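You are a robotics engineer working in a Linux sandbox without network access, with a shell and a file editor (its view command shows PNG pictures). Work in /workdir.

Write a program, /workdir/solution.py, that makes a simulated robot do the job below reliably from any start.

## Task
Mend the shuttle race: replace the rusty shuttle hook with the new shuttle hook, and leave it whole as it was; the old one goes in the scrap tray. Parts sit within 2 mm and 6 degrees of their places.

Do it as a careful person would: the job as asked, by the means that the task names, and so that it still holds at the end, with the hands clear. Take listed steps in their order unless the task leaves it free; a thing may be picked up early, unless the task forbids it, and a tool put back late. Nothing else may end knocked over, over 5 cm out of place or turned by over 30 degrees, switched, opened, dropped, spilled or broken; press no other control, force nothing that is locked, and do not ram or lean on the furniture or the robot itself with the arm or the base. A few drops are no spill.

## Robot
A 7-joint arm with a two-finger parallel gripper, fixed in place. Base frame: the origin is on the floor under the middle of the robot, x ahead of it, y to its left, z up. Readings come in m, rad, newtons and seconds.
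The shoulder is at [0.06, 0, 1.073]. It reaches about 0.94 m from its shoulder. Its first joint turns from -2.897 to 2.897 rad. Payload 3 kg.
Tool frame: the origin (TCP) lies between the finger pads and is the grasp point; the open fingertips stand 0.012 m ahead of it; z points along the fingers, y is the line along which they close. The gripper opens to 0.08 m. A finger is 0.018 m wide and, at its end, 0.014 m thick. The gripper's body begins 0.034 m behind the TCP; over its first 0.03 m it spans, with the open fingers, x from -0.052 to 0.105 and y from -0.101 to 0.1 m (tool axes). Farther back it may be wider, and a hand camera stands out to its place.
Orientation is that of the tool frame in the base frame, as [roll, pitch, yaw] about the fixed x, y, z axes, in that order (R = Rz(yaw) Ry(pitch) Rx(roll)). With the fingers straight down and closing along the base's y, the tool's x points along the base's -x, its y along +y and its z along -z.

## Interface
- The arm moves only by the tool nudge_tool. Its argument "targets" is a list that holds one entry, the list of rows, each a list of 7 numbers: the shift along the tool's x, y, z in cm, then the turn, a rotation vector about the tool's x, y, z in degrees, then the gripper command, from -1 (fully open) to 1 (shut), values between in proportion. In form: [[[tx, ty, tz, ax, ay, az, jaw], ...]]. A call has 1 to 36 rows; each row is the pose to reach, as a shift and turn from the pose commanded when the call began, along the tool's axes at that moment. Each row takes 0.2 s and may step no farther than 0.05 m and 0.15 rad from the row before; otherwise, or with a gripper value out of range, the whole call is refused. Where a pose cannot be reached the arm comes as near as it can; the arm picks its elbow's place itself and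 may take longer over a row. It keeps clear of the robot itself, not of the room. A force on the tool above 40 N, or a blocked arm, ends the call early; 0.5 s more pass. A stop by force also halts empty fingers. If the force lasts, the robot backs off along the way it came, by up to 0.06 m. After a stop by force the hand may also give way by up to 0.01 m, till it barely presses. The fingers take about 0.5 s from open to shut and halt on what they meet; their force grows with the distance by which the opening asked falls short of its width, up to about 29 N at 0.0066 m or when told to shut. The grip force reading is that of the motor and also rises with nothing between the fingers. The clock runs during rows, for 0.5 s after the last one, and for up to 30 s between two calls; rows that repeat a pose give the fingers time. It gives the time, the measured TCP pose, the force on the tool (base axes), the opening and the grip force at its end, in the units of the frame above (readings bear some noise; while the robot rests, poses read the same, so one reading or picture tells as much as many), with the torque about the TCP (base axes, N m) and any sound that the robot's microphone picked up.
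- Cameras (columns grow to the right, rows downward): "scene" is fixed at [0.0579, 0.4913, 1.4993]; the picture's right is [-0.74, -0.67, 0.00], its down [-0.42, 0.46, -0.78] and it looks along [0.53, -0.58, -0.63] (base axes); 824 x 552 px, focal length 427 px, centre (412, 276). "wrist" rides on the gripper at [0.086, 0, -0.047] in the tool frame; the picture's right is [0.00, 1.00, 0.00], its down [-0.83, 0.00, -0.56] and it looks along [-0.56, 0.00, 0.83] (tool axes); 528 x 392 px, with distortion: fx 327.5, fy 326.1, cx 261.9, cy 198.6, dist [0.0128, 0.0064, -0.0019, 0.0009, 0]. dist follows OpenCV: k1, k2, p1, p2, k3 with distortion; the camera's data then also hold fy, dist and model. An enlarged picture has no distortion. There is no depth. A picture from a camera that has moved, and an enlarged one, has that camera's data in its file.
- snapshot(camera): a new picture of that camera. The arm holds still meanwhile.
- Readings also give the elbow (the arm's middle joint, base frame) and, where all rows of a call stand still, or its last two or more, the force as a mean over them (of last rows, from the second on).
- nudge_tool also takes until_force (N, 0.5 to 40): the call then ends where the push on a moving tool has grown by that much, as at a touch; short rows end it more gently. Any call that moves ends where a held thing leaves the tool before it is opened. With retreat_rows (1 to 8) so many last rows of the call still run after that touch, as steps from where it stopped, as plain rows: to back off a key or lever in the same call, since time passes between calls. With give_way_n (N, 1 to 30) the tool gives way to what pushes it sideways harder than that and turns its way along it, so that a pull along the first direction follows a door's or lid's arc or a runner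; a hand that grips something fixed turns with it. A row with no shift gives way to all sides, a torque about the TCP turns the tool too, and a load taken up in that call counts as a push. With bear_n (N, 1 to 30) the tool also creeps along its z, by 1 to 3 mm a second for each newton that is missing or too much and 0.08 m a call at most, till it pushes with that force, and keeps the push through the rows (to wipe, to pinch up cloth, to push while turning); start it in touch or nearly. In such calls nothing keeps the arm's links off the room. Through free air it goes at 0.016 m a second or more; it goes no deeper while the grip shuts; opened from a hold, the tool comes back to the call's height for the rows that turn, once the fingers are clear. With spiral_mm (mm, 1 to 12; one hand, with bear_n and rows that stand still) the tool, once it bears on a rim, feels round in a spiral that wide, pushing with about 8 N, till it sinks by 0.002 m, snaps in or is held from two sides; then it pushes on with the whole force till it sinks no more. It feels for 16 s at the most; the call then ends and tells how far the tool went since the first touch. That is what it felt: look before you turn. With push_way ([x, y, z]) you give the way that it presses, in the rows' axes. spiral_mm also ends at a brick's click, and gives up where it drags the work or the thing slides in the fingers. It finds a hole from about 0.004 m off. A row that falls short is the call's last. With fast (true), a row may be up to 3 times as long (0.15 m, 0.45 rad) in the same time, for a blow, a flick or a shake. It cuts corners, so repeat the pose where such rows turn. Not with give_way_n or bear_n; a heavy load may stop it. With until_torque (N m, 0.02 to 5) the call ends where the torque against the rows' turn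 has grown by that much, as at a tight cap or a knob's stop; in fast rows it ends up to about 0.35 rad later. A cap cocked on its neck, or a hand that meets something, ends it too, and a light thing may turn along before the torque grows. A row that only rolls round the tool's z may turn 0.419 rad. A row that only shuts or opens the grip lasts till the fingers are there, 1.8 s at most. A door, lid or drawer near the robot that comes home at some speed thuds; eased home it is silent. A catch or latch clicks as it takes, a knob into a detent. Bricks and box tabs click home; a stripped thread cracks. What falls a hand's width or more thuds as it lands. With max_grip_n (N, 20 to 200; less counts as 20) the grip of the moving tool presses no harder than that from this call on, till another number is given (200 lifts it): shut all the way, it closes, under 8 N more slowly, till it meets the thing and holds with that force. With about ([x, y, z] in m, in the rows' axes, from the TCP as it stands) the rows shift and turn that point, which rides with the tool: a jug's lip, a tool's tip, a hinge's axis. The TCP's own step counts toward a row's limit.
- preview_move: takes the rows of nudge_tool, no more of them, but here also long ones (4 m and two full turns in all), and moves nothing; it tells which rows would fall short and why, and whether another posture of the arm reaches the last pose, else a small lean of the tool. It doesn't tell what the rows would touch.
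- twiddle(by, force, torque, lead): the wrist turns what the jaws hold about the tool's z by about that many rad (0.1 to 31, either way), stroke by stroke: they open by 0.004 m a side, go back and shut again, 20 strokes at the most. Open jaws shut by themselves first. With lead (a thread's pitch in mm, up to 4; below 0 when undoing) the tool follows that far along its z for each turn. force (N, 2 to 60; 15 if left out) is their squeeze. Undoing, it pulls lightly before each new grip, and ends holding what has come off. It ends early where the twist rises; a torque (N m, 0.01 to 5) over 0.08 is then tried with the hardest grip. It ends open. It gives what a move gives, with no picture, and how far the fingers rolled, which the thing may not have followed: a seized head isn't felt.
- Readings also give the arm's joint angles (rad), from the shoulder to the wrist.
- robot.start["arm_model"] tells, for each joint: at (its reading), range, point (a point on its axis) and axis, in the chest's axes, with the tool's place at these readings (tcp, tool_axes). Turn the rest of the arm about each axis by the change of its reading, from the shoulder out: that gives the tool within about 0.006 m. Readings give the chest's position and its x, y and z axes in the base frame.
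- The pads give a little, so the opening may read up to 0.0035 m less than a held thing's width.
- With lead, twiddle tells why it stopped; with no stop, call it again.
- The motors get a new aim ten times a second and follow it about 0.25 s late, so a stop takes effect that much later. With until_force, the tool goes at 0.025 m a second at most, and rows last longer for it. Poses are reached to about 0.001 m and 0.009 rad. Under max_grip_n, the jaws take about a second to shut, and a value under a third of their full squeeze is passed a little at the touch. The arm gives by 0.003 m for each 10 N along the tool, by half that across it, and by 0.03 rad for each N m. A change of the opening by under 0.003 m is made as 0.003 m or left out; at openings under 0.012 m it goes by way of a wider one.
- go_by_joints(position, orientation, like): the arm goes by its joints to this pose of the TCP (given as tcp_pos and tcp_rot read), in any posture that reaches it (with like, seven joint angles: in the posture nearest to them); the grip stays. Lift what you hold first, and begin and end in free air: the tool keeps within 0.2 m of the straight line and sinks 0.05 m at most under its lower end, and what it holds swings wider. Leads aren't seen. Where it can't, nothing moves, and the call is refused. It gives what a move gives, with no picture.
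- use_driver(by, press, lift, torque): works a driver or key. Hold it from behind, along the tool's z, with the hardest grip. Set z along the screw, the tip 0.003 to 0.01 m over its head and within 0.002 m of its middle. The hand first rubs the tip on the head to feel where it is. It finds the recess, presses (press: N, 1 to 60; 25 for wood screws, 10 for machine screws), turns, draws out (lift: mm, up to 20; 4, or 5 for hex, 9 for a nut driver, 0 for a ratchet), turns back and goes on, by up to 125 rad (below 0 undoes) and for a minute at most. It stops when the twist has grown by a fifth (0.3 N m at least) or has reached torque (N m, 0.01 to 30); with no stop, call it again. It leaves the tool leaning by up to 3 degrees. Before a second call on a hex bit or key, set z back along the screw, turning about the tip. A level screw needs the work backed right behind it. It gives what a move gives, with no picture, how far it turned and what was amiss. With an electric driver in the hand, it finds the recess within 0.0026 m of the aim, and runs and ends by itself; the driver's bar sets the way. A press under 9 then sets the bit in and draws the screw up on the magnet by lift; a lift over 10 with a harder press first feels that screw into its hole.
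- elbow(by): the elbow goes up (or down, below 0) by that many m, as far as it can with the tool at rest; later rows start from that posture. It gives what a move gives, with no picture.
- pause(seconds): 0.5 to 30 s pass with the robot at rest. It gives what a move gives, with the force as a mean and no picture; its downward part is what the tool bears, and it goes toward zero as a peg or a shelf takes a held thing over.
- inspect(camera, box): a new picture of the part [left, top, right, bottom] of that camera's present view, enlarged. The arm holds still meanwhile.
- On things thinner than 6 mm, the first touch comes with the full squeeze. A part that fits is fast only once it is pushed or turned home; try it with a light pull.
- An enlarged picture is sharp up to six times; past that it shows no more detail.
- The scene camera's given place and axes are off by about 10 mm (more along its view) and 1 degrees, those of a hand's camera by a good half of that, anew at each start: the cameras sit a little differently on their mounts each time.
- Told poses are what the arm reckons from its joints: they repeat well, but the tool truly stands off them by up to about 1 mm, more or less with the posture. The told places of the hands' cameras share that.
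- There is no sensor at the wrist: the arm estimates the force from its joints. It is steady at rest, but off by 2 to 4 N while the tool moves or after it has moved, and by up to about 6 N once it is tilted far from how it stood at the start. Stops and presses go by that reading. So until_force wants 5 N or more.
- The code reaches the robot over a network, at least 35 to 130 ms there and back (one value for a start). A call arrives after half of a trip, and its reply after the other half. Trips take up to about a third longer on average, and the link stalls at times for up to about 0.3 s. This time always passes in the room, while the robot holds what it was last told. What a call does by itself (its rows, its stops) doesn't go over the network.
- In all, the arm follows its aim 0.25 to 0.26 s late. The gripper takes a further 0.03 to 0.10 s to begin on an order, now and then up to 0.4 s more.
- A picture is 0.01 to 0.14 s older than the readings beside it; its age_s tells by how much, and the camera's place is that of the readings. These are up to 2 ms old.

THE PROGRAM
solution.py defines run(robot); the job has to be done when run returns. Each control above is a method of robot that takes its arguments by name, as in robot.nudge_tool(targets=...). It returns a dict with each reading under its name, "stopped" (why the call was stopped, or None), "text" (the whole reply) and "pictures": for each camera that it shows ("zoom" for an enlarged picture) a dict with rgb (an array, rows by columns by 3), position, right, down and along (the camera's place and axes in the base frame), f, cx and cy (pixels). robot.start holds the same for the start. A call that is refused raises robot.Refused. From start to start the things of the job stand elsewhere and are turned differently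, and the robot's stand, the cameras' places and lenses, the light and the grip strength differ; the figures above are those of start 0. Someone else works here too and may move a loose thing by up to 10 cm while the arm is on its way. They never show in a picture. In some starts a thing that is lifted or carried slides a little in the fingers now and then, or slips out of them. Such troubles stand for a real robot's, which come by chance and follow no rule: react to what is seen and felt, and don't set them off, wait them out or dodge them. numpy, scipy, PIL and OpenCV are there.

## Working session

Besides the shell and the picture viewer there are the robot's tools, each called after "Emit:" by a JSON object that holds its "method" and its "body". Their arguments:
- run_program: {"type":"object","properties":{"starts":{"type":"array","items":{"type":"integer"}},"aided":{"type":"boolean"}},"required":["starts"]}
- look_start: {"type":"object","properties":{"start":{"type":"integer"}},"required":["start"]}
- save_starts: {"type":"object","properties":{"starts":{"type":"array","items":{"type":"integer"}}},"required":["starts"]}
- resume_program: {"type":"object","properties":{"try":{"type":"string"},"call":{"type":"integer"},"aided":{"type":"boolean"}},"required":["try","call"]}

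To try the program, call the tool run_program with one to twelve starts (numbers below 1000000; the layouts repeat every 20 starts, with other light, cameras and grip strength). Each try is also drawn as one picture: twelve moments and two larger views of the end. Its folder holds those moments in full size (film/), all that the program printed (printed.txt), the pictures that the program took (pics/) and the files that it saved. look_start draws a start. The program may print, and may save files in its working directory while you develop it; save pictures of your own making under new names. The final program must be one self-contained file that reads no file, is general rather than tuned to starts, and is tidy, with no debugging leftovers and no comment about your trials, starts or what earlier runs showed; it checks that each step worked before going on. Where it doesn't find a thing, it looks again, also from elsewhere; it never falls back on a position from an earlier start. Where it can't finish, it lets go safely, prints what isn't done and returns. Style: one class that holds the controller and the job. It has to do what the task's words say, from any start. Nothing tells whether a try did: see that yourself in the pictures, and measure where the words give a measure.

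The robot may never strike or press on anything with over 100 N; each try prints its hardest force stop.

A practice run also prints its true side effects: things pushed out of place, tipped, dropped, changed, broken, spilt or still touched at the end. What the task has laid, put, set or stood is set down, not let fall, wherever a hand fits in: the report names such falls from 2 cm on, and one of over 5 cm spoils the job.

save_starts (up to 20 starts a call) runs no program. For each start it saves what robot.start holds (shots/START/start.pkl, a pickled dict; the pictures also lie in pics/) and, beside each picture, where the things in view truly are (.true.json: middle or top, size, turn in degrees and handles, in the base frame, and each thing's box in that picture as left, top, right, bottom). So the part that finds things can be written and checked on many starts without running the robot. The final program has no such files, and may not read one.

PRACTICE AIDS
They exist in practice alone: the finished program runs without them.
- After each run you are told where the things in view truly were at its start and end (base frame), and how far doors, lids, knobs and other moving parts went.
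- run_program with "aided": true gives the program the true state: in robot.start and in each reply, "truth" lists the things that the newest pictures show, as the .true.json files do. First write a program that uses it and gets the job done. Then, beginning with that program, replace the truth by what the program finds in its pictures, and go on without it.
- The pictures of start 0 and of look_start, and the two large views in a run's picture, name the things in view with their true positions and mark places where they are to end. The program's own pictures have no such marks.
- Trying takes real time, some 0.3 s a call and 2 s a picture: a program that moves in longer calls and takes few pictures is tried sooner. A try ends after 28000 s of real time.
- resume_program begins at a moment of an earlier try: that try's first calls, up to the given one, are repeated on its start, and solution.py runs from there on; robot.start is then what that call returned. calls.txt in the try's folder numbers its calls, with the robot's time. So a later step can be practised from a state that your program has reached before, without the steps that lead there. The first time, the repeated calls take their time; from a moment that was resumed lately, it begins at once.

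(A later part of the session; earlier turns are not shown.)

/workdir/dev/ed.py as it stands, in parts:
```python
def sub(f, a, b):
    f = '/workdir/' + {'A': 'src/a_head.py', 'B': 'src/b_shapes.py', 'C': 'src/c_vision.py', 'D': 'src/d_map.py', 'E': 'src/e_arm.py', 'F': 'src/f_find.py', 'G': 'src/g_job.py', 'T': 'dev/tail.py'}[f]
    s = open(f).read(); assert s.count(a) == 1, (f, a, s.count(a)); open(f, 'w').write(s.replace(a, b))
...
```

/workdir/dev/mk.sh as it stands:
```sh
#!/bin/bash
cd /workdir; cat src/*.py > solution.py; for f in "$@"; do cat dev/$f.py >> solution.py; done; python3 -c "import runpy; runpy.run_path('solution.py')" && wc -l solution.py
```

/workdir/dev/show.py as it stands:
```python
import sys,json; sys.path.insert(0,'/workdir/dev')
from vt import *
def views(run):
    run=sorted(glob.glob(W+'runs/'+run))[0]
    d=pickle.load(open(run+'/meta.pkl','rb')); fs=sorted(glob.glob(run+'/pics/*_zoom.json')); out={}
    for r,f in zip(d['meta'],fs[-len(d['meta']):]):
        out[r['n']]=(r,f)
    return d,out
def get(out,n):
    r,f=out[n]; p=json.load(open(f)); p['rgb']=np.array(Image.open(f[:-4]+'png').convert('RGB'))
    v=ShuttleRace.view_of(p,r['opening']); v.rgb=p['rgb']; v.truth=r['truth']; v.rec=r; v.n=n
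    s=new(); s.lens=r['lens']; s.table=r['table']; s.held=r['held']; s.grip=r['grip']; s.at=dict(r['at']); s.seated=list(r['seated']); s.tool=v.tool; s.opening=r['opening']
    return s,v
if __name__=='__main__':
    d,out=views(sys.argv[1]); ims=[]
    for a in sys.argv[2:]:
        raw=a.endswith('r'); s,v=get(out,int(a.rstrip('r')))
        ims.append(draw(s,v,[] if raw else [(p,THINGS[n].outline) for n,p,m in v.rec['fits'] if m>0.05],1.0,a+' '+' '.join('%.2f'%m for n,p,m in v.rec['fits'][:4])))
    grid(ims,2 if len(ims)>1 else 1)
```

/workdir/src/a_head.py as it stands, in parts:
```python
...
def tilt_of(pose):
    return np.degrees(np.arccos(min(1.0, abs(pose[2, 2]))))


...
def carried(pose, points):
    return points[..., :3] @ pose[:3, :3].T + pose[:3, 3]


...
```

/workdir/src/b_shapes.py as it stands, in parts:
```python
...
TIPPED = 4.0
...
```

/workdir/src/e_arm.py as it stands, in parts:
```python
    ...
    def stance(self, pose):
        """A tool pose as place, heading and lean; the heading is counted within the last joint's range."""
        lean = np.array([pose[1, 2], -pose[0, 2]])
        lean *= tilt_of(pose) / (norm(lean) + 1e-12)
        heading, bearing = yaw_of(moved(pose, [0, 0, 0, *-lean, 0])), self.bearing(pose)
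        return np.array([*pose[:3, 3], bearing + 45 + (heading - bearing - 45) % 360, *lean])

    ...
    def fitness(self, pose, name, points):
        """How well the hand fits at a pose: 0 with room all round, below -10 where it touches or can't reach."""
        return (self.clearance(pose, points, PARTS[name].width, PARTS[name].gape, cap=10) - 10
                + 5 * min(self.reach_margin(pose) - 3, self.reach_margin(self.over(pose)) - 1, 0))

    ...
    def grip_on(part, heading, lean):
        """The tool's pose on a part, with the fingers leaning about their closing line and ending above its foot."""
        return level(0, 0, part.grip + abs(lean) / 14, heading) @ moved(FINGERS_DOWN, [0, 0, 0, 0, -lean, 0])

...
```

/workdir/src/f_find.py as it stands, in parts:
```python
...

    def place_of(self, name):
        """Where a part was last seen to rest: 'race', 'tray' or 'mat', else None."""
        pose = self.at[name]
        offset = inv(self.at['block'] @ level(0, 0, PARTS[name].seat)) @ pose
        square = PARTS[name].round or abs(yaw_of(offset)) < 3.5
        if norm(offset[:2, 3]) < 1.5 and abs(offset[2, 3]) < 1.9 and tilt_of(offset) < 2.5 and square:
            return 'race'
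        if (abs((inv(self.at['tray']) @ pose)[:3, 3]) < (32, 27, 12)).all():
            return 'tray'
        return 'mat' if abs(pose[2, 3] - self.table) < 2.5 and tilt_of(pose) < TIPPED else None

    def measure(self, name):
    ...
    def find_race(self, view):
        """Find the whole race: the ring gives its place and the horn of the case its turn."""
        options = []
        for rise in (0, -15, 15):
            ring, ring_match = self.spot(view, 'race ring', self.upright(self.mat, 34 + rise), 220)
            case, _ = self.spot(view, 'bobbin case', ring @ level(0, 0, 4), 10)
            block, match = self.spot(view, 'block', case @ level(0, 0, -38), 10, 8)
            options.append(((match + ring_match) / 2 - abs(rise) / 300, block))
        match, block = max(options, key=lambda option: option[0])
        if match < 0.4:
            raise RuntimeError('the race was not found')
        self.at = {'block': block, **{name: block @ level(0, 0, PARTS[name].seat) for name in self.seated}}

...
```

```bash
cd /workdir; awk '$1>=104 && $1<=250' runs/045_start209/log.txt | grep -v nudge | cut -c1-200 | head -130
```

```text
104 138.7   look [110.2 582.3 862.9 y22.0 t0.2]
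104 138.7  spot 104 rusty hook 20 [110.0 582.0 781.7 y111.2 t0.0] m 0.74  TRUE [108.9 582.5 781.0 y111.0 t0]
104 138.7 BRING new hook race
106 141.9   look [212.8 651.6 861.5 y87.9 t0.5]
106 141.9  spot 106 new hook 20 [213.2 653.9 777.8 y177.0 t0.0] m 0.51  TRUE [213.2 653.2 777.0 y177.0 t0]
106 141.9  tipped 106 new hook 20 [212.2 656.7 780.4 y171.2 t15.0] m 0.49 TRUE [213.2 653.2 777.0 y177.0 t0]
106 141.9 PICK new hook [213.2 653.9 796.8 y87.0 t0.0] turn 0 room -1.1 reach 13.8
110 152.1   look [213.4 653.9 799.0 y87.2 t0.2]
110 152.1  hold 110  new hook grip [-0.06 -0.19 21.28] change [-0.02 -0.19  0.12] [-0.    0.01  0.74] m 0.41 [213.3 653.8 777.7 y176.3 t0.0] TRUE [213.2 653.2 777.0 y177.0 t0]
115 160.1   look [179.8 779.7 859.9 y22.4 t0.2]
115 160.1  hold 115  new hook grip [-0.28 -0.23 21.73] change [-0.22 -0.03  0.46] [-0.    0.39  0.18] m 0.57 [179.5 779.7 838.1 y111.3 t0.3] TRUE [178.9 780.6 838.0 y112.0 t0]
115 160.1  spot 115 block 20 [179.8 779.7 777.2 y111.4 t0.0] m 0.69 rel [0.1 -0.3 0.3 y0.0 t0.1] TRUE [180.0 781.0 777.0 y111.0 t0]
117 161.7   look [181.1 780.1 843.9 y22.4 t0.7]
117 161.7  hold 117 WIDE 0.51 new hook grip [-0.29 -0.06 21.64] change [-0.01  0.16 -0.1 ] [ 0.   -0.47  0.19] m 0.55 [180.6 779.8 822.3 y111.1 t0.6] TRUE [179.9 780.6 821.0 y112.0 t1]
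118 163.9  lower new hook False rel [-0.2 -1.0 5.2 y-0.3 t0.6]
121 166.4   look [180.4 779.7 860.2 y22.5 t0.3]
121 166.4  hold 121  new hook grip [-0.2  -0.23 21.38] change [ 0.09 -0.17 -0.26] [-0.   -0.71  0.39] m 0.59 [180.1 779.7 838.8 y110.8 t0.9] TRUE [178.9 779.6 838.0 y112.0 t0]
121 166.4  spot 121 block 20 [179.9 779.7 777.9 y111.4 t0.0] m 0.68 rel [0.0 -0.1 0.7 y0.0 t0.0] TRUE [180.0 781.0 777.0 y111.0 t0]
123 168.1   look [180.6 779.5 844.3 y23.4 t0.8]
123 168.1  hold 123  new hook grip [-0.13 -0.   21.4 ] change [0.07 0.23 0.02] [ 0.    0.   -0.12] m 0.59 [180.7 779.6 822.9 y111.9 t0.2] TRUE [179.9 779.6 822.0 y113.0 t1]
124 170.0  lower new hook False rel [0.3 -0.9 4.6 y0.4 t0.2]
127 172.5   look [179.4 779.2 860.2 y22.9 t1.0]
127 172.5  hold 127  new hook grip [-0.22 -0.25 21.35] change [-0.09 -0.25 -0.05] [-0.   -0.41  0.44] m 0.63 [179.5 779.3 838.9 y110.9 t0.4] TRUE [178.9 779.6 837.0 y112.0 t1]
127 172.5  spot 127 block 20 [179.7 779.7 777.4 y111.4 t0.0] m 0.67 rel [-0.0 0.2 -0.5 y-0.0 t0.0] TRUE [180.0 781.0 777.0 y111.0 t0]
129 174.2   look [180.6 781.1 843.3 y23.4 t0.8]
129 174.2  hold 129  new hook grip [-0.13 -0.02 21.35] change [0.08 0.23 0.  ] [ 0.   -0.01 -0.18] m 0.61 [180.7 781.2 822.0 y111.6 t0.4] TRUE [179.9 781.6 821.0 y113.0 t1]
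131 175.0   look [181.3 780.1 843.3 y23.4 t0.8]
131 175.0  hold 131  new hook grip [-0.11 -0.02 21.31] change [ 0.02  0.01 -0.04] [ 0.   -0.04  0.02] m 0.60 [181.4 780.2 822.0 y111.6 t0.4] TRUE [179.9 780.6 821.0 y113.0 t1]
133 175.9   look [179.8 780.4 842.9 y23.4 t0.8]
133 175.9  hold 133  new hook grip [-0.1  -0.03 21.31] change [ 0.01 -0.01  0.  ] [0.   0.05 0.06] m 0.57 [180.0 780.5 821.6 y111.5 t0.3] TRUE [178.9 780.6 820.0 y113.0 t1]
135 178.6  lower new hook False rel [0.7 -1.3 5.2 y0.1 t0.4]
138 181.1   look [179.2 779.1 859.8 y23.4 t1.5]
138 181.1  hold 138  new hook grip [-0.22 -0.24 21.38] change [-0.11 -0.21  0.06] [-0.   -0.09  0.34] m 0.61 [179.4 779.2 838.5 y111.2 t0.3] TRUE [178.9 779.6 837.0 y113.0 t2]
138 181.1  spot 138 block 20 [179.7 779.8 777.5 y111.4 t0.0] m 0.72 rel [0.1 -0.0 0.1 y-0.0 t0.0] TRUE [180.0 781.0 777.0 y111.0 t0]
140 182.8   look [179.5 778.7 843.7 y23.4 t1.3]
140 182.8  hold 140  new hook grip [-0.16 -0.02 21.39] change [0.06 0.22 0.02] [ 0.    0.04 -0.31] m 0.60 [179.8 778.8 822.3 y111.5 t0.2] TRUE [178.9 779.6 821.0 y113.0 t2]
142 183.6   look [180.5 779.4 843.6 y23.4 t1.3]
142 183.6  hold 142  new hook grip [-0.14 -0.04 21.38] change [ 0.02 -0.02 -0.01] [-0.    0.02  0.05] m 0.60 [180.8 779.6 822.2 y111.4 t0.2] TRUE [179.9 779.6 821.0 y113.0 t2]
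144 184.4   look [180.4 779.4 843.7 y23.4 t1.3]
144 184.4  hold 144  new hook grip [-0.1  -0.01 21.37] change [ 0.04  0.03 -0.01] [-0.    0.06 -0.01] m 0.61 [180.7 779.6 822.4 y111.4 t0.3] TRUE [179.9 779.6 821.0 y113.0 t2]
146 187.3  lower new hook False rel [0.2 -0.5 5.3 y-0.0 t0.4]
149 189.8   look [179.3 779.8 860.0 y23.4 t0.9]
149 189.8  hold 149  new hook grip [-0.16 -0.26 21.39] change [-0.07 -0.25  0.01] [-0.    0.15  0.64] m 0.61 [179.4 779.9 838.6 y110.7 t0.3] TRUE [178.9 780.6 837.0 y112.0 t2]
149 189.8  spot 149 block 20 [179.4 779.8 776.9 y111.4 t0.0] m 0.68 rel [0.1 0.3 -0.6 y-0.0 t0.0] TRUE [180.0 781.0 777.0 y111.0 t0]
151 191.5   look [179.9 780.1 842.5 y24.4 t0.8]
151 191.5  hold 151  new hook grip [-0.03  0.02 21.38] change [ 0.14  0.28 -0.01] [ 0.    0.15 -0.3 ] m 0.57 [180.2 780.2 821.2 y112.1 t0.2] TRUE [178.9 780.6 819.0 y113.0 t2]
153 192.3   look [179.9 780.2 842.6 y24.4 t0.8]
153 192.3  hold 153  new hook grip [ 0.04  0.   21.36] change [ 0.07 -0.02 -0.02] [-0.    0.15 -0.05] m 0.57 [180.3 780.3 821.2 y112.1 t0.3] TRUE [178.9 780.6 819.0 y113.0 t2]
155 193.1   look [178.6 780.7 842.8 y24.4 t0.8]
155 193.1  hold 155  new hook grip [ 0.1  -0.05 21.35] change [ 0.05 -0.05 -0.  ] [-0.    0.16  0.02] m 0.60 [179.0 780.9 821.5 y112.1 t0.4] TRUE [177.9 780.6 820.0 y113.0 t2]
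157 195.9  lower new hook False rel [-0.0 -0.7 5.5 y0.6 t0.5]
160 198.4   look [178.9 780.0 860.6 y23.9 t1.0]
160 198.4  hold 160  new hook grip [-0.06 -0.23 21.39] change [-0.16 -0.18  0.04] [-0.    0.11  0.92] m 0.60 [179.1 780.2 839.3 y110.6 t0.6] TRUE [177.9 780.6 837.0 y112.0 t3]
160 198.4  spot 160 block 20 [179.9 779.8 777.1 y111.4 t0.0] m 0.69 rel [-0.2 -0.4 0.2 y0.0 t0.0] TRUE [180.0 781.0 777.0 y111.0 t0]
162 200.1   look [181.0 779.3 842.5 y24.4 t0.3]
162 200.1  hold 162  new hook grip [-0.08 -0.07 21.52] change [-0.02  0.16  0.12] [ 0.    0.27 -0.16] m 0.56 [181.0 779.4 821.0 y111.3 t0.2] TRUE [179.9 779.6 819.0 y113.0 t3]
163 201.9  lower new hook False rel [-0.4 -1.1 5.8 y-0.2 t0.3]
164 203.6 PRINT Setback: the new hook does not go into the race.
164 203.6 RECOVER new hook
167 206.2   look [151.3 678.8 861.5 y24.3 t0.5]
167 206.2  hold 167  new hook grip [-0.09 -0.18 21.48] change [-0.01 -0.12 -0.04] [-0.    0.01  0.5 ] m 0.58 [151.3 678.7 840.0 y110.8 t0.3] TRUE [149.9 679.6 838.0 y113.0 t3]
170 208.8   look [190.3 591.3 860.4 y24.8 t0.4]
170 208.8  hold 170  new hook grip [-0.15 -0.22 21.54] change [-0.06 -0.04  0.07] [-0.   -0.05  0.07] m 0.68 [190.2 591.3 838.9 y111.2 t0.1] TRUE [188.9 591.6 837.0 y113.0 t3]
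173 210.9   look [247.5 599.2 861.0 y24.9 t0.5]
173 210.9  hold 173  new hook grip [-0.21 -0.24 21.57] change [-0.06 -0.02  0.02] [-0.   -0.08  0.17] m 0.65 [247.2 599.1 839.5 y111.1 t0.5] TRUE [246.9 599.6 838.0 y113.0 t2]
175 213.7   look [245.8 710.1 860.9 y-34.4 t0.5]
175 213.7  hold 175  new hook grip [-0.2  -0.19 21.55] change [ 0.01  0.04 -0.01] [-0.   -0.07  0.24] m 0.71 [245.9 710.3 839.3 y51.6 t0.4] TRUE [245.4 711.5 837.0 y54.0 t3]
177 221.0   look [103.9 783.3 861.1 y25.1 t0.4]
177 221.0  hold 177  new hook grip [-0.27 -0.27 21.63] change [-0.06 -0.07  0.08] [-0.    0.07  0.41] m 0.59 [103.6 783.2 839.4 y110.7 t0.3] TRUE [102.9 783.6 838.0 y113.0 t2]
181 227.9   look [231.4 558.4 860.7 y41.0 t0.1]
181 227.9  hold 181  new hook grip [-0.27 -0.11 21.7 ] change [-0.    0.16  0.07] [-0.    0.18  0.19] m 0.69 [231.1 558.2 839.0 y126.4 t0.2] TRUE [230.3 558.6 837.0 y128.0 t3]
184 230.9   look [119.2 655.7 860.8 y56.0 t0.4]
184 230.9  hold 184  new hook grip [-0.29 -0.16 21.87] change [-0.02 -0.05  0.17] [-0.    0.32 -0.34] m 0.66 [119.1 655.5 838.9 y141.7 t0.5] TRUE [118.5 655.4 837.0 y143.0 t3]
188 234.5   look [182.7 551.6 860.9 y55.7 t0.6]
188 234.5  hold 188  new hook grip [-0.33 -0.1  21.96] change [-0.05  0.06  0.09] [-0.    0.32  0.06] m 0.73 [182.3 551.2 838.9 y141.4 t0.1] TRUE [181.5 551.4 838.0 y143.0 t2]
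188 234.5 PRINT Setback: no bare spot was found for the new hook.
188 234.5 RECOVER new hook
192 238.2   look [151.1 678.9 861.3 y25.8 t0.9]
192 238.2  hold 192  new hook grip [-0.31 -0.11 21.93] change [ 0.02 -0.01 -0.03] [-0.    0.12  0.29] m 0.67 [150.5 678.6 839.3 y111.2 t0.2] TRUE [149.9 679.6 838.0 y113.0 t2]
196 241.6   look [191.3 591.7 861.2 y26.3 t1.0]
196 241.6  hold 196  new hook grip [-0.26 -0.15 21.97] change [ 0.05 -0.04  0.04] [-0.    0.12 -0.13] m 0.75 [190.8 591.4 839.3 y111.8 t0.5] TRUE [189.9 591.6 838.0 y113.0 t2]
200 244.4   look [247.9 599.4 860.8 y25.9 t0.7]
200 244.4  hold 200  new hook grip [-0.23 -0.13 21.95] change [ 0.03  0.02 -0.02] [-0.    0.13  0.3 ] m 0.72 [247.4 599.3 838.8 y111.1 t0.3] TRUE [246.9 599.6 837.0 y113.0 t2]
204 256.0   look [103.4 783.3 861.4 y26.6 t1.2]
204 256.0  hold 204  new hook grip [-0.24 -0.   22.05] change [-0.01  0.13  0.1 ] [-0.    0.17  0.33] m 0.63 [102.8 782.9 839.3 y111.4 t0.1] TRUE [101.9 783.6 838.0 y113.0 t2]
208 260.0   look [247.7 710.4 861.7 y-18.3 t1.3]
208 260.0  hold 208  new hook grip [-0.27 -0.19 22.19] change [-0.02 -0.19  0.14] [ 0.   -0.29  0.9 ] m 0.65 [247.0 710.7 839.5 y65.7 t0.4] TRUE [245.7 712.0 838.0 y62.0 t4]
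208 260.0 SET new hook [246.9 710.8 777.3 y66.4 t0.0] room 9.3 reach 68.9
214 268.0   look [231.6 558.8 861.5 y42.8 t0.9]
214 268.0  hold 214  new hook grip [-0.33 -0.07 22.18] change [-0.07  0.12 -0.01] [-0.   -0.01  1.79] m 0.76 [231.1 558.3 839.3 y125.0 t0.3] TRUE [230.5 558.3 838.0 y124.0 t0]
214 268.0 SET new hook [230.9 558.8 777.3 y126.4 t0.0] room 15.0 reach 52.1
217 272.4  lower new hook False rel [-225.4 32.8 -35.3 y14.8 t0.3]
223 283.8   look [103.3 705.6 1088.4 y-98.7 t0.3]
223 283.8  spot 223 block 240 [178.9 779.2 777.3 y111.7 t0.0] m 0.79 rel [-0.2 1.1 0.1 y0.2 t0.0] TRUE [180.0 781.0 777.0 y111.0 t0]
225 286.3   look [209.2 538.1 1090.0 y-98.3 t0.2]
225 286.3  spot 225 block 240 [179.5 777.9 777.2 y111.4 t0.0] m 0.80 rel [-1.6 1.0 0.1 y-0.0 t0.0] TRUE [180.0 781.0 777.0 y111.0 t0]
225 286.3  spot 223 tray 240 [328.8 879.6 777.3 y-179.8 t0.0] m 0.39  TRUE [110.0 583.0 777.0 y90.0 t0]
225 286.3  spot 225 tray 240 [110.0 578.7 777.3 y-90.0 t0.0] m 0.77  TRUE [110.0 583.0 777.0 y90.0 t0]
225 286.3  spot 223 new hook 240 [232.2 689.7 777.3 y-85.1 t0.0] m 0.49  TRUE [231.4 558.4 777.0 y125.0 t0]
225 286.3  spot 223 new hook 40 [110.0 578.7 781.3 y126.2 t0.0] m 0.00  TRUE [231.4 558.4 777.0 y125.0 t0]
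225 286.3  spot 223 new hook 55 [187.8 781.7 801.3 y-90.0 t0.0] m 0.45 rel [0.4 -9.2 24.0 y158.5 t0.0] TRUE [231.4 558.4 777.0 y125.0 t0]
225 286.3  spot 223 new hook 10 [180.4 778.0 813.3 y121.8 t0.0] m 0.53 rel [-0.2 -0.9 36.0 y10.4 t0.0] TRUE [231.4 558.4 777.0 y125.0 t0]
225 286.3  spot 223 new hook 15 [178.9 775.8 818.3 y121.9 t0.0] m 0.55 rel [-1.8 1.2 41.0 y10.5 t0.0] TRUE [231.4 558.4 777.0 y125.0 t0]
225 286.3  spot 225 new hook 240 [231.1 556.0 777.3 y126.0 t0.0] m 0.89  TRUE [231.4 558.4 777.0 y125.0 t0]
225 286.3  spot 225 new hook 40 [109.9 580.2 781.3 y128.5 t0.0] m 0.00  TRUE [231.4 558.4 777.0 y125.0 t0]
225 286.3  spot 225 new hook 55 [180.2 790.1 801.3 y-45.2 t0.0] m 0.54 rel [11.1 -5.1 24.1 y-156.6 t0.0] TRUE [231.4 558.4 777.0 y125.0 t0]
225 286.3  spot 225 new hook 10 [180.2 777.8 813.3 y-44.5 t0.0] m 0.60 rel [-0.4 -0.7 36.0 y-155.9 t0.0] TRUE [231.4 558.4 777.0 y125.0 t0]
225 286.3  spot 225 new hook 15 [178.5 766.4 818.3 y95.6 t0.0] m 0.55 rel [-10.4 5.1 41.0 y-15.8 t0.0] TRUE [231.4 558.4 777.0 y125.0 t0]
227 293.8   look [232.2 555.8 862.5 y16.2 t0.2]
227 293.8  spot 227 new hook 20 [231.8 557.2 777.7 y124.6 t0.0] m 0.82  TRUE [231.4 558.4 777.0 y125.0 t0]
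227 293.8 PICK new hook [231.8 557.2 796.7 y14.6 t0.0] turn -20 room 15.0 reach 82.2
232 300.3   look [232.5 556.7 797.3 y14.7 t0.3]
232 300.3  hold 232  new hook grip [-0.39 -0.05 19.52] change [ 0.03 -0.05 -0.09] [-0.    0.02  1.73] m 0.77 [232.0 556.6 777.8 y122.9 t0.0] TRUE [231.5 557.3 777.0 y124.0 t1]
236 307.4   look [179.8 778.2 859.5 y3.3 t0.3]
236 307.4  hold 236  new hook grip [-0.38 -0.04 19.58] change [0.   0.02 0.06] [-0.    0.5   0.04] m 0.71 [179.4 778.2 839.9 y111.4 t0.5] TRUE [178.9 778.6 839.0 y112.0 t1]
236 307.4  spot 236 block 20 [179.8 779.7 777.3 y111.4 t0.0] m 0.80 rel [1.5 -1.0 0.0 y0.0 t0.0] TRUE [180.0 781.0 777.0 y111.0 t0]
238 309.1   look [181.9 779.7 840.5 y3.3 t1.0]
238 309.1  hold 238  new hook grip [-0.43 -0.05 19.65] change [-0.04 -0.02  0.06] [-0.    0.04 -0.09] m 0.67 [181.1 779.7 820.8 y111.5 t0.2] TRUE [179.9 780.6 821.0 y112.0 t0]
240 310.0   look [181.2 780.7 840.8 y3.3 t1.0]
240 310.0  hold 240  new hook grip [-0.43 -0.06 19.64] change [-0.   -0.01 -0.  ] [-0.    0.03  0.14] m 0.67 [180.4 780.7 821.2 y111.4 t0.2] TRUE [179.9 781.6 821.0 y112.0 t0]
242 310.8   look [182.1 779.5 840.8 y3.3 t1.0]
242 310.8  hold 242  new hook grip [-0.43 -0.05 19.65] change [-0.    0.01  0.01] [-0.   -0.01 -0.13] m 0.69 [181.4 779.5 821.2 y111.5 t0.2] TRUE [180.9 780.6 821.0 y112.0 t0]
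244 313.4  lower new hook True rel [0.4 -0.4 -0.1 y-0.0 t0.3]
248 316.9   look [179.3 779.6 876.8 y1.4 t0.3]
248 316.9  spot 248 block 20 [179.7 779.5 777.4 y111.4 t0.0] m 0.79 rel [-0.1 0.2 0.1 y0.0 t0.0] TRUE [180.0 781.0 777.0 y111.0 t0]
248 316.9  spot 248 new hook 20 [179.9 779.9 813.5 y112.4 t0.0] m 0.84 rel [0.3 -0.4 36.1 y1.0 t0.0] TRUE [178.9 780.6 813.0 y112.0 t0]
248 316.9 BRING race ring race
250 320.0   look [209.1 654.2 862.1 y51.5 t0.2]
250 320.0  spot 250 race ring 20 [197.3 665.5 776.7 y111.4 t0.0] m 0.09  TRUE [234.0 692.0 777.0 y73.0 t0]
250 320.0  tipped 250 race ring 20 [227.0 667.6 781.8 y116.8 t63.4] m 0.22 TRUE [234.0 692.0 777.0 y73.0 t0]
```

View /workdir/runs/045_start209/film.png

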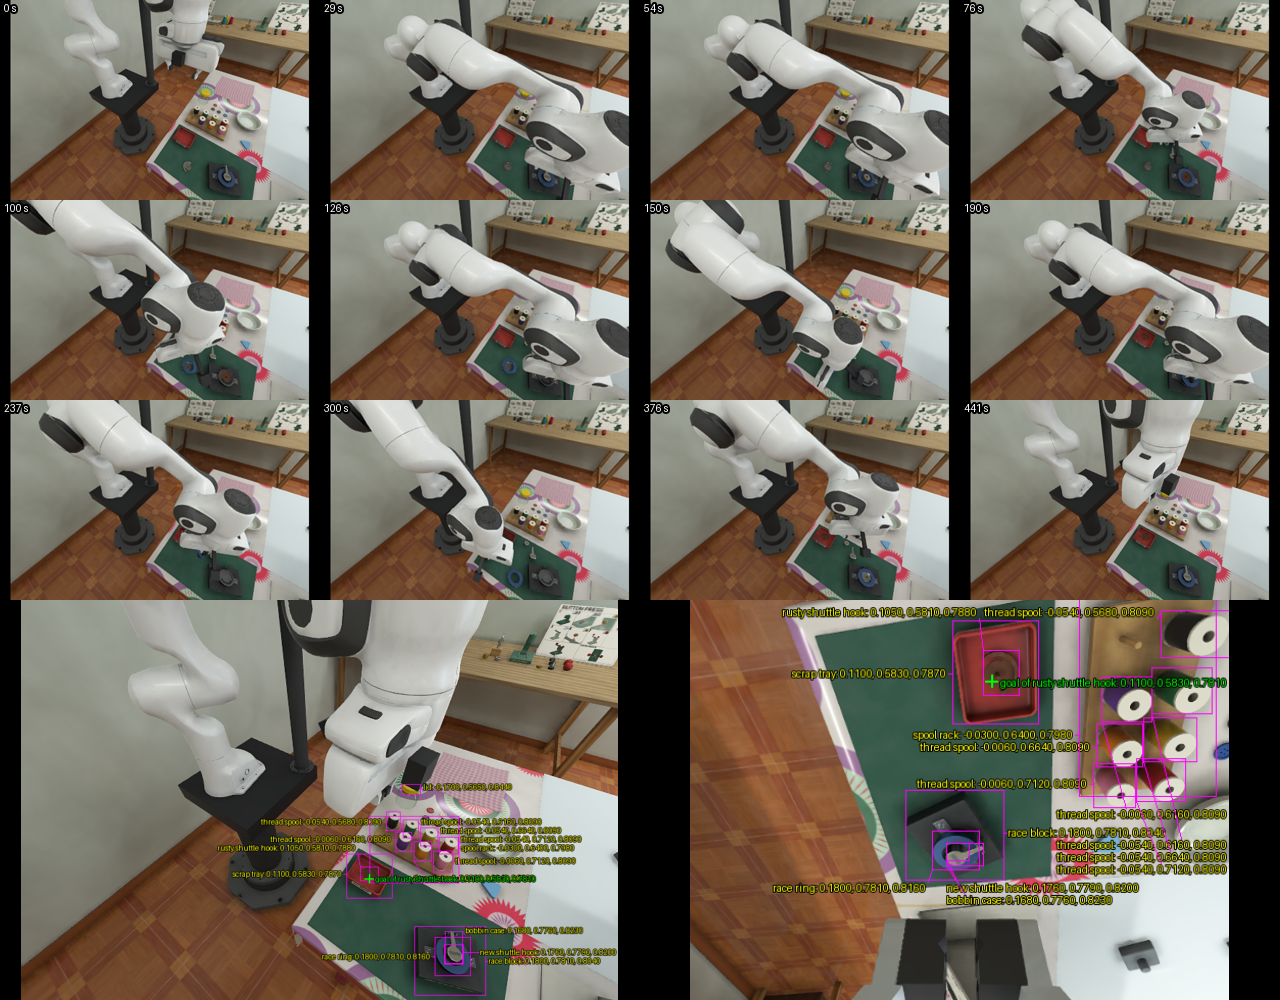

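```bash
cd /workdir; python3 dev/show.py '045_start209' 106r 115r 167r 214r; awk '$1>=62 && $1<=86' runs/045_start209/log.txt | cut -c1-200 | grep -v "spot.* \(40\|55\|10\|15\) \["
```

```text
 62  79.1   look [78.0 679.1 861.3 y33.3 t0.3]
 62  79.1  spot 62 bobbin 20 [78.4 678.7 777.3 y141.3 t0.0] m 0.85  TRUE [78.0 679.0 777.0 y141.0 t0]
 62  79.1 BRING race ring mat
 63  83.3    nudge 3 [86.2  23.47 -0.21  0.    0.    0.    0.1 ] feel -> [163.5 707.4 860.6] F [0.0, -0.4, -0.1] w 35.5  
 64  84.7    nudge 4 [ -0.53  -0.54  -9.02   0.06   0.16 -18.12   0.1 ]  -> [162.9 707.9 870.3] F [-0.1, 1.5, -0.8] w 35.5  
 65  86.0    nudge 3 [ 67.38 -31.86   0.85  -0.32  -0.02   0.33   0.1 ]  -> [179.3 780.  869.1] F [1.1, 0.2, -0.3] w 35.5  
 66  86.0   look [179.9 779.3 869.1 y51.1 t0.3]
 66  86.0  spot 66 block 20 [179.7 780.0 777.4 y111.5 t0.0] m 0.73 rel [0.3 -0.0 0.2 y0.1 t0.0] TRUE [180.0 781.0 777.0 y111.0 t0]
 66  86.0  spot 66 race ring 20 [179.8 780.0 811.3 y111.5 t0.0] m 0.87 rel [-0.0 -0.0 33.9 y-0.0 t0.0] TRUE [180.0 781.0 811.0 y111.0 t0]
 66  86.0 PICK race ring [179.8 780.0 824.8 y51.5 t0.0] turn 30 room 9.9 reach 17.2
 67  87.5    nudge 2 [ 0.    0.    0.    0.    0.    0.   -0.85]  -> [179.6 780.  869.3] F [1.3, 0.1, 0.0] w 73.7  
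 68  88.6    nudge 2 [ 0.57 -0.69 28.63  0.19  0.01 -0.46 -0.85]  -> [180.1 781.  841.1] F [0.2, 0.2, -0.3] w 73.7  
 69  90.2    nudge 5 [-0.56 -0.29 16.43 -0.22 -0.11  0.11 -0.85] feel -> [179.  781.1 824.7] F [0.2, -0.4, 0.0] w 73.7  
 70  91.9    nudge 2 [0. 0. 0. 0. 0. 0. 1.]  -> [179.4 780.8 824.6] F [0.2, -0.4, -0.1] w 56.9  
 71  91.9   look [179.6 780.0 824.7 y51.6 t0.4]
 71  91.9  hold 71  race ring grip [ 0.09 -0.12 13.54] change [-0.08 -0.12  0.14] [-0.    0.01  0.  ] m 0.82 [179.6 780.0 811.1 y111.5 t0.0] TRUE [180.0 781.0 811.0 y111.0 t0]
 72  93.8    nudge 6 [-0.02  0.06 -8.5   0.    0.    0.    1.  ]  -> [178.8 781.2 833.2] F [-0.3, -0.5, -1.5] w 56.6  pop
 73  95.1    nudge 4 [ -0.04   0.13 -19.66   0.     0.     0.     1.  ]  -> [178.5 781.1 852.5] F [0.0, -0.3, -0.9] w 56.6  
 74  95.9    nudge 1 [-0.    0.   -0.38  0.    0.   -0.    1.  ]  -> [178.5 781.  853.4] F [0.0, -0.1, -0.6] w 56.6  
 75  98.1    nudge 11 [-134.95  173.43    2.1     0.02   -0.02    0.01    1.  ]  -> [217.1 623.6 852.5] F [1.5, -1.0, -0.2] w 0.0 stopped in row 9: the held thing left the tool; the commanded pose is 
 75  98.1 PRINT Setback: the race ring slipped out of the fingers.
 75  98.1 RECOVER race ring
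 76  99.6    nudge 5 [  0.09   0.03 -45.     0.    -0.     0.     1.  ]  -> [216.8 623.4 897.6] F [0.7, 0.7, -0.8] w 0.0  
 77 101.0    nudge 2 [ 0.  0.  0.  0.  0.  0. -1.]  -> [216.8 623.3 897.5] F [0.9, 0.8, -0.7] w 79.9  
 78 106.5    nudge 24 [  52.09  -36.24 -183.9    -0.12   -0.09  143.86   -1.  ]  -> [ 220.7  686.8 1081.4] F [0.6, 0.1, -0.7] w 79.9  
 79 107.3    nudge 1 [-2.25  0.16 -7.75 -0.03  0.12  5.87 -1.  ]  -> [ 220.4  689.2 1088.5] F [0.7, 0.0, -0.3] w 79.9  
 80 107.3   look [219.9 688.2 1088.6 y-98.0 t0.1]
 80 107.3  spot 80 block 240 [179.3 778.8 777.4 y111.6 t0.0] m 0.80 rel [-1.0 0.9 -0.0 y0.2 t0.0] TRUE [180.0 781.0 777.0 y111.0 t0]
 81 109.8    nudge 7 [149.23 129.73  -0.86  -0.08   0.02   0.25  -1.  ]  -> [  71.4  558.6 1089.9] F [0.8, 0.1, -0.7] w 79.9  
 82 109.8   look [71.0 558.1 1090.0 y-98.1 t0.2]
 82 109.8  spot 82 block 240 [178.6 778.6 777.3 y111.8 t0.0] m 0.81 rel [-0.9 1.5 -0.2 y0.3 t0.0] TRUE [180.0 781.0 777.0 y111.0 t0]
 82 109.8  spot 80 tray 240 [368.5 776.1 777.3 y-90.3 t0.0] m 0.46  TRUE [110.0 583.0 777.0 y90.0 t0]
 82 109.8  spot 82 tray 240 [109.8 581.7 777.4 y-89.9 t0.0] m 0.91  TRUE [110.0 583.0 777.0 y90.0 t0]
 82 109.8  spot 80 race ring 240 [209.3 653.5 777.2 y111.4 t0.0] m 0.89  TRUE [209.0 656.0 777.0 y114.0 t0]
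 82 109.8  spot 82 race ring 240 [208.7 653.8 777.2 y111.4 t0.0] m 0.90  TRUE [209.0 656.0 777.0 y114.0 t0]
 83 114.0    nudge 10 [-114.61 -123.39  227.22    0.2    -0.03  -49.51   -1.  ]  -> [209.6 654.1 862.7] F [0.4, -0.5, 0.3] w 79.9  
 84 114.0   look [209.6 653.3 862.6 y-48.9 t0.2]
 84 114.0  spot 84 race ring 20 [209.2 654.5 776.7 y111.4 t0.0] m 0.82  TRUE [209.0 656.0 777.0 y114.0 t0]
 84 114.0 BRING rusty hook tray
 85 117.2    nudge 12 [-114.7   -59.09  -15.16    0.15   -0.17  -70.67   -1.  ]  -> [178.9 779.5 878. ] F [0.6, 0.5, 0.2] w 79.9  
 86 117.2   look [179.0 778.5 877.6 y21.8 t0.3]
 86 117.2  spot 86 block 20 [179.6 779.5 776.9 y111.4 t0.1] m 0.76 rel [0.5 -1.2 -0.4 y-0.4 t0.0] TRUE [180.0 781.0 777.0 y111.0 t0]
 86 117.2  spot 86 rusty hook 20 [180.2 779.4 813.1 y111.2 t0.1] m 0.76 rel [-0.3 -0.5 36.2 y-0.2 t0.0] TRUE [179.9 780.5 813.0 y111.0 t0]
 86 117.2 PICK rusty hook [180.2 779.4 832.1 y21.2 t0.1] turn -0 room 15.0 reach 17.9
```

View /workdir/dev/a.png

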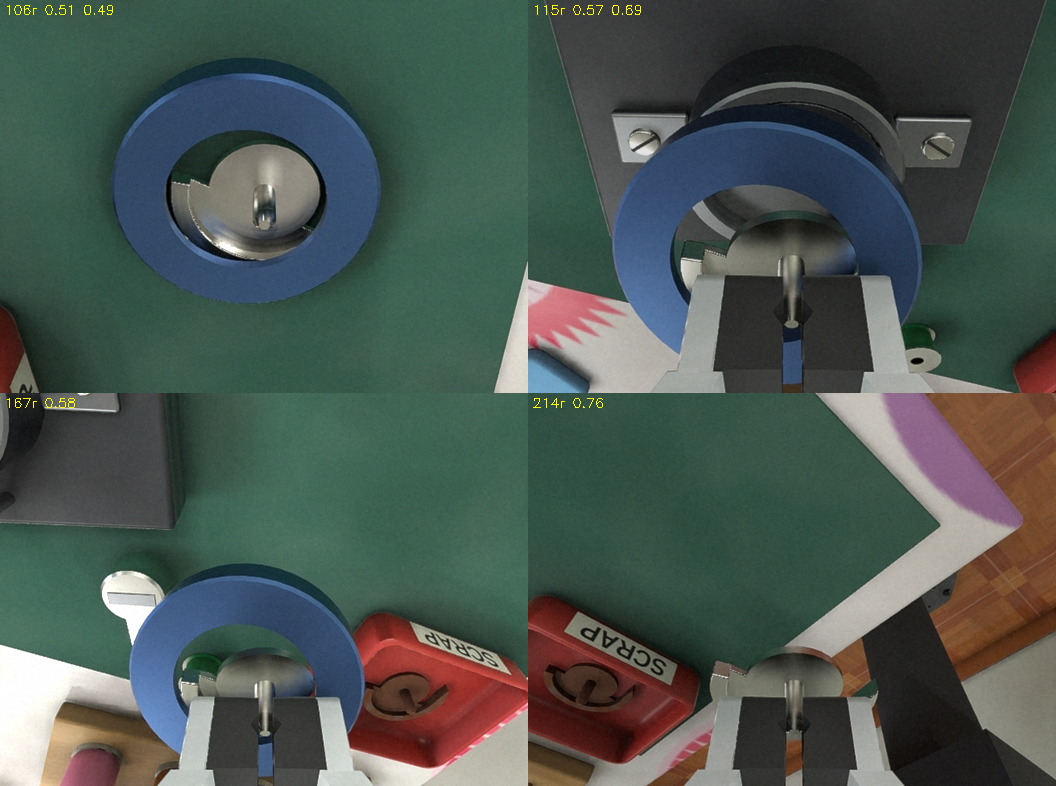

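```bash
cd /workdir/dev; cat ed.py; cat drop.py; cat e1.py; cat res.py
```

```text
def sub(f, a, b):
    f = '/workdir/' + {'A': 'src/a_head.py', 'B': 'src/b_shapes.py', 'C': 'src/c_vision.py', 'D': 'src/d_map.py', 'E': 'src/e_arm.py', 'F': 'src/f_find.py', 'G': 'src/g_job.py', 'T': 'dev/tail.py'}[f]
    s = open(f).read(); assert s.count(a) == 1, (f, a, s.count(a)); open(f, 'w').write(s.replace(a, b))
def between(f, a, b, new):
    f = '/workdir/' + {'A': 'src/a_head.py', 'B': 'src/b_shapes.py', 'C': 'src/c_vision.py', 'D': 'src/d_map.py', 'E': 'src/e_arm.py', 'F': 'src/f_find.py', 'G': 'src/g_job.py', 'T': 'dev/tail.py'}[f]
    s = open(f).read(); assert s.count(a) == 1, (f, a, s.count(a)); i = s.index(a); j = s.index(b, i + 1) if b else len(s); open(f, 'w').write(s[:i] + new + s[j:])


def drops(robot, state, todo):
    s = resumed(robot, state)
    for name, on, dx, dy in todo:
        try:
            s.log('DROPTEST', name, on, dx, dy); s.failed_turns = []
            try:
                s.pick(name, s.approach(name, 'mat'))
                p = s.at[on] @ level(dx, dy, 0)
                s.travel(level(*p[:2, 3], s.table + CARRY_HEIGHT, yaw_of(s.tool @ s.grip)) @ inv(s.grip))
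                s.at[name] = s.tool @ s.grip; s.held = None
            except RuntimeError as e:
                s.log('PRINT real', e)
                if s.held: s.at[name] = s.tool @ s.grip; s.held = None
            s.fingers(80); s.robot.pause(seconds=1.0)
            v = s.look(); s.log('DROPPED', name, on, dx, dy, s.true(v, name))
            try: s.recover(name)
            except RuntimeError as e: s.log('PRINT recover failed', e); raise
            s.bring(name, 'mat'); s.log('DROPOK')
        except RuntimeError as e:
            s.log('DROPFAIL', e)
            todo[:] = [t if t[0] != name else ('skip', 0, 0, 0) for t in todo]
            if s.held: break
        except KeyError: pass
        except Exception: s.log(traceback.format_exc()); _print(traceback.format_exc()[-600:]); break
    pickle.dump(dict(meta=s.meta, mat=s.mat, free=s.free, tall=s.tall, lens=s.lens, table=s.table), open('meta.pkl', 'wb'))
def run(robot):
    window(robot, '039_start18/state103.pkl', 'new hook', [(0,y) for y in (-.4,-.8,-1.2,-1.6,0,.4,.8)]+[(x,-.4) for x in (-.4,.4,-.8,.8,-1.2,1.2)]+[(x,y) for x in (-.5,.5) for y in (0.1,-1)])


def resumed(robot, state):
    spy = Spy(robot); s = Dev.__new__(Dev); s.meta = []; s.log = spy.log
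    ShuttleRace.__init__(s, spy)
    for k, v in pickle.load(open('/workdir/runs/' + state, 'rb')).items(): setattr(s, k, v)
    spy.start = dict(robot.start); spy.start['pictures'] = {'wrist': dict(f=327.5, cx=261.9, cy=198.6)}
    s.jaw = 1 - s.opening / 40
    def say(*a, **k):
        if 'file' in k: return _print(*a, **k)
        spy.log('PRINT', *a); _print(*a)
    globals()['print'] = say
    return s
```

```bash
cd /workdir/dev; cp -r ../src src_045; python3 - <<'E'
from ed import *
sub('E', """        options = []
        for turn, lean in product(part.turns, range(-45, 46, 15) if tilt_of(pose) > TIPPED else [0]):
            grip = self.grip_on(part, turn - 90, lean)
            tool = pose @ grip
            merit = self.fitness(tool, name, here) - abs(self.stance(tool)[3] - self.stance(self.tool)[3]) / 150
""", """        turns = {*part.turns, *(range(-180, 180, 6) if part.round else ())}
        options = []
        for turn, lean in product(sorted(turns), range(-45, 46, 15) if tilt_of(pose) > TIPPED else [0]):
            grip = self.grip_on(part, turn - 90, lean)
            tool = pose @ grip
            fit = self.fitness(tool, name, here)
            merit = fit + 2 * min(fit + 9, 0) - abs(self.stance(tool)[3] - self.stance(self.tool)[3]) / 150
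            merit -= 0 if turn in part.turns else 8
""")
sub('F', """    def place_of(self, name):""", """    def lies_clear(self, name):
        \"\"\"Whether no other loose part lies on a part, under it or against it.\"\"\"
        edges = {other: carried(self.at[other], PARTS[other].outline)[:, :2] for other in PARTS}
        return all(norm(edges[name][:, None] - edges[other], axis=-1).min() > 3
                   for other in PARTS if other not in (name, *self.seated))

    def place_of(self, name):""")
sub('F', """        return 'mat' if abs(pose[2, 3] - self.table) < 2.5 and tilt_of(pose) < TIPPED else None
""", """        flat = abs(pose[2, 3] - self.table) < 2.5 and tilt_of(pose) < TIPPED
        return 'mat' if flat and self.lies_clear(name) else None
""")
E
cd ..; dev/mk.sh tail
```

```text
1259 solution.py
```

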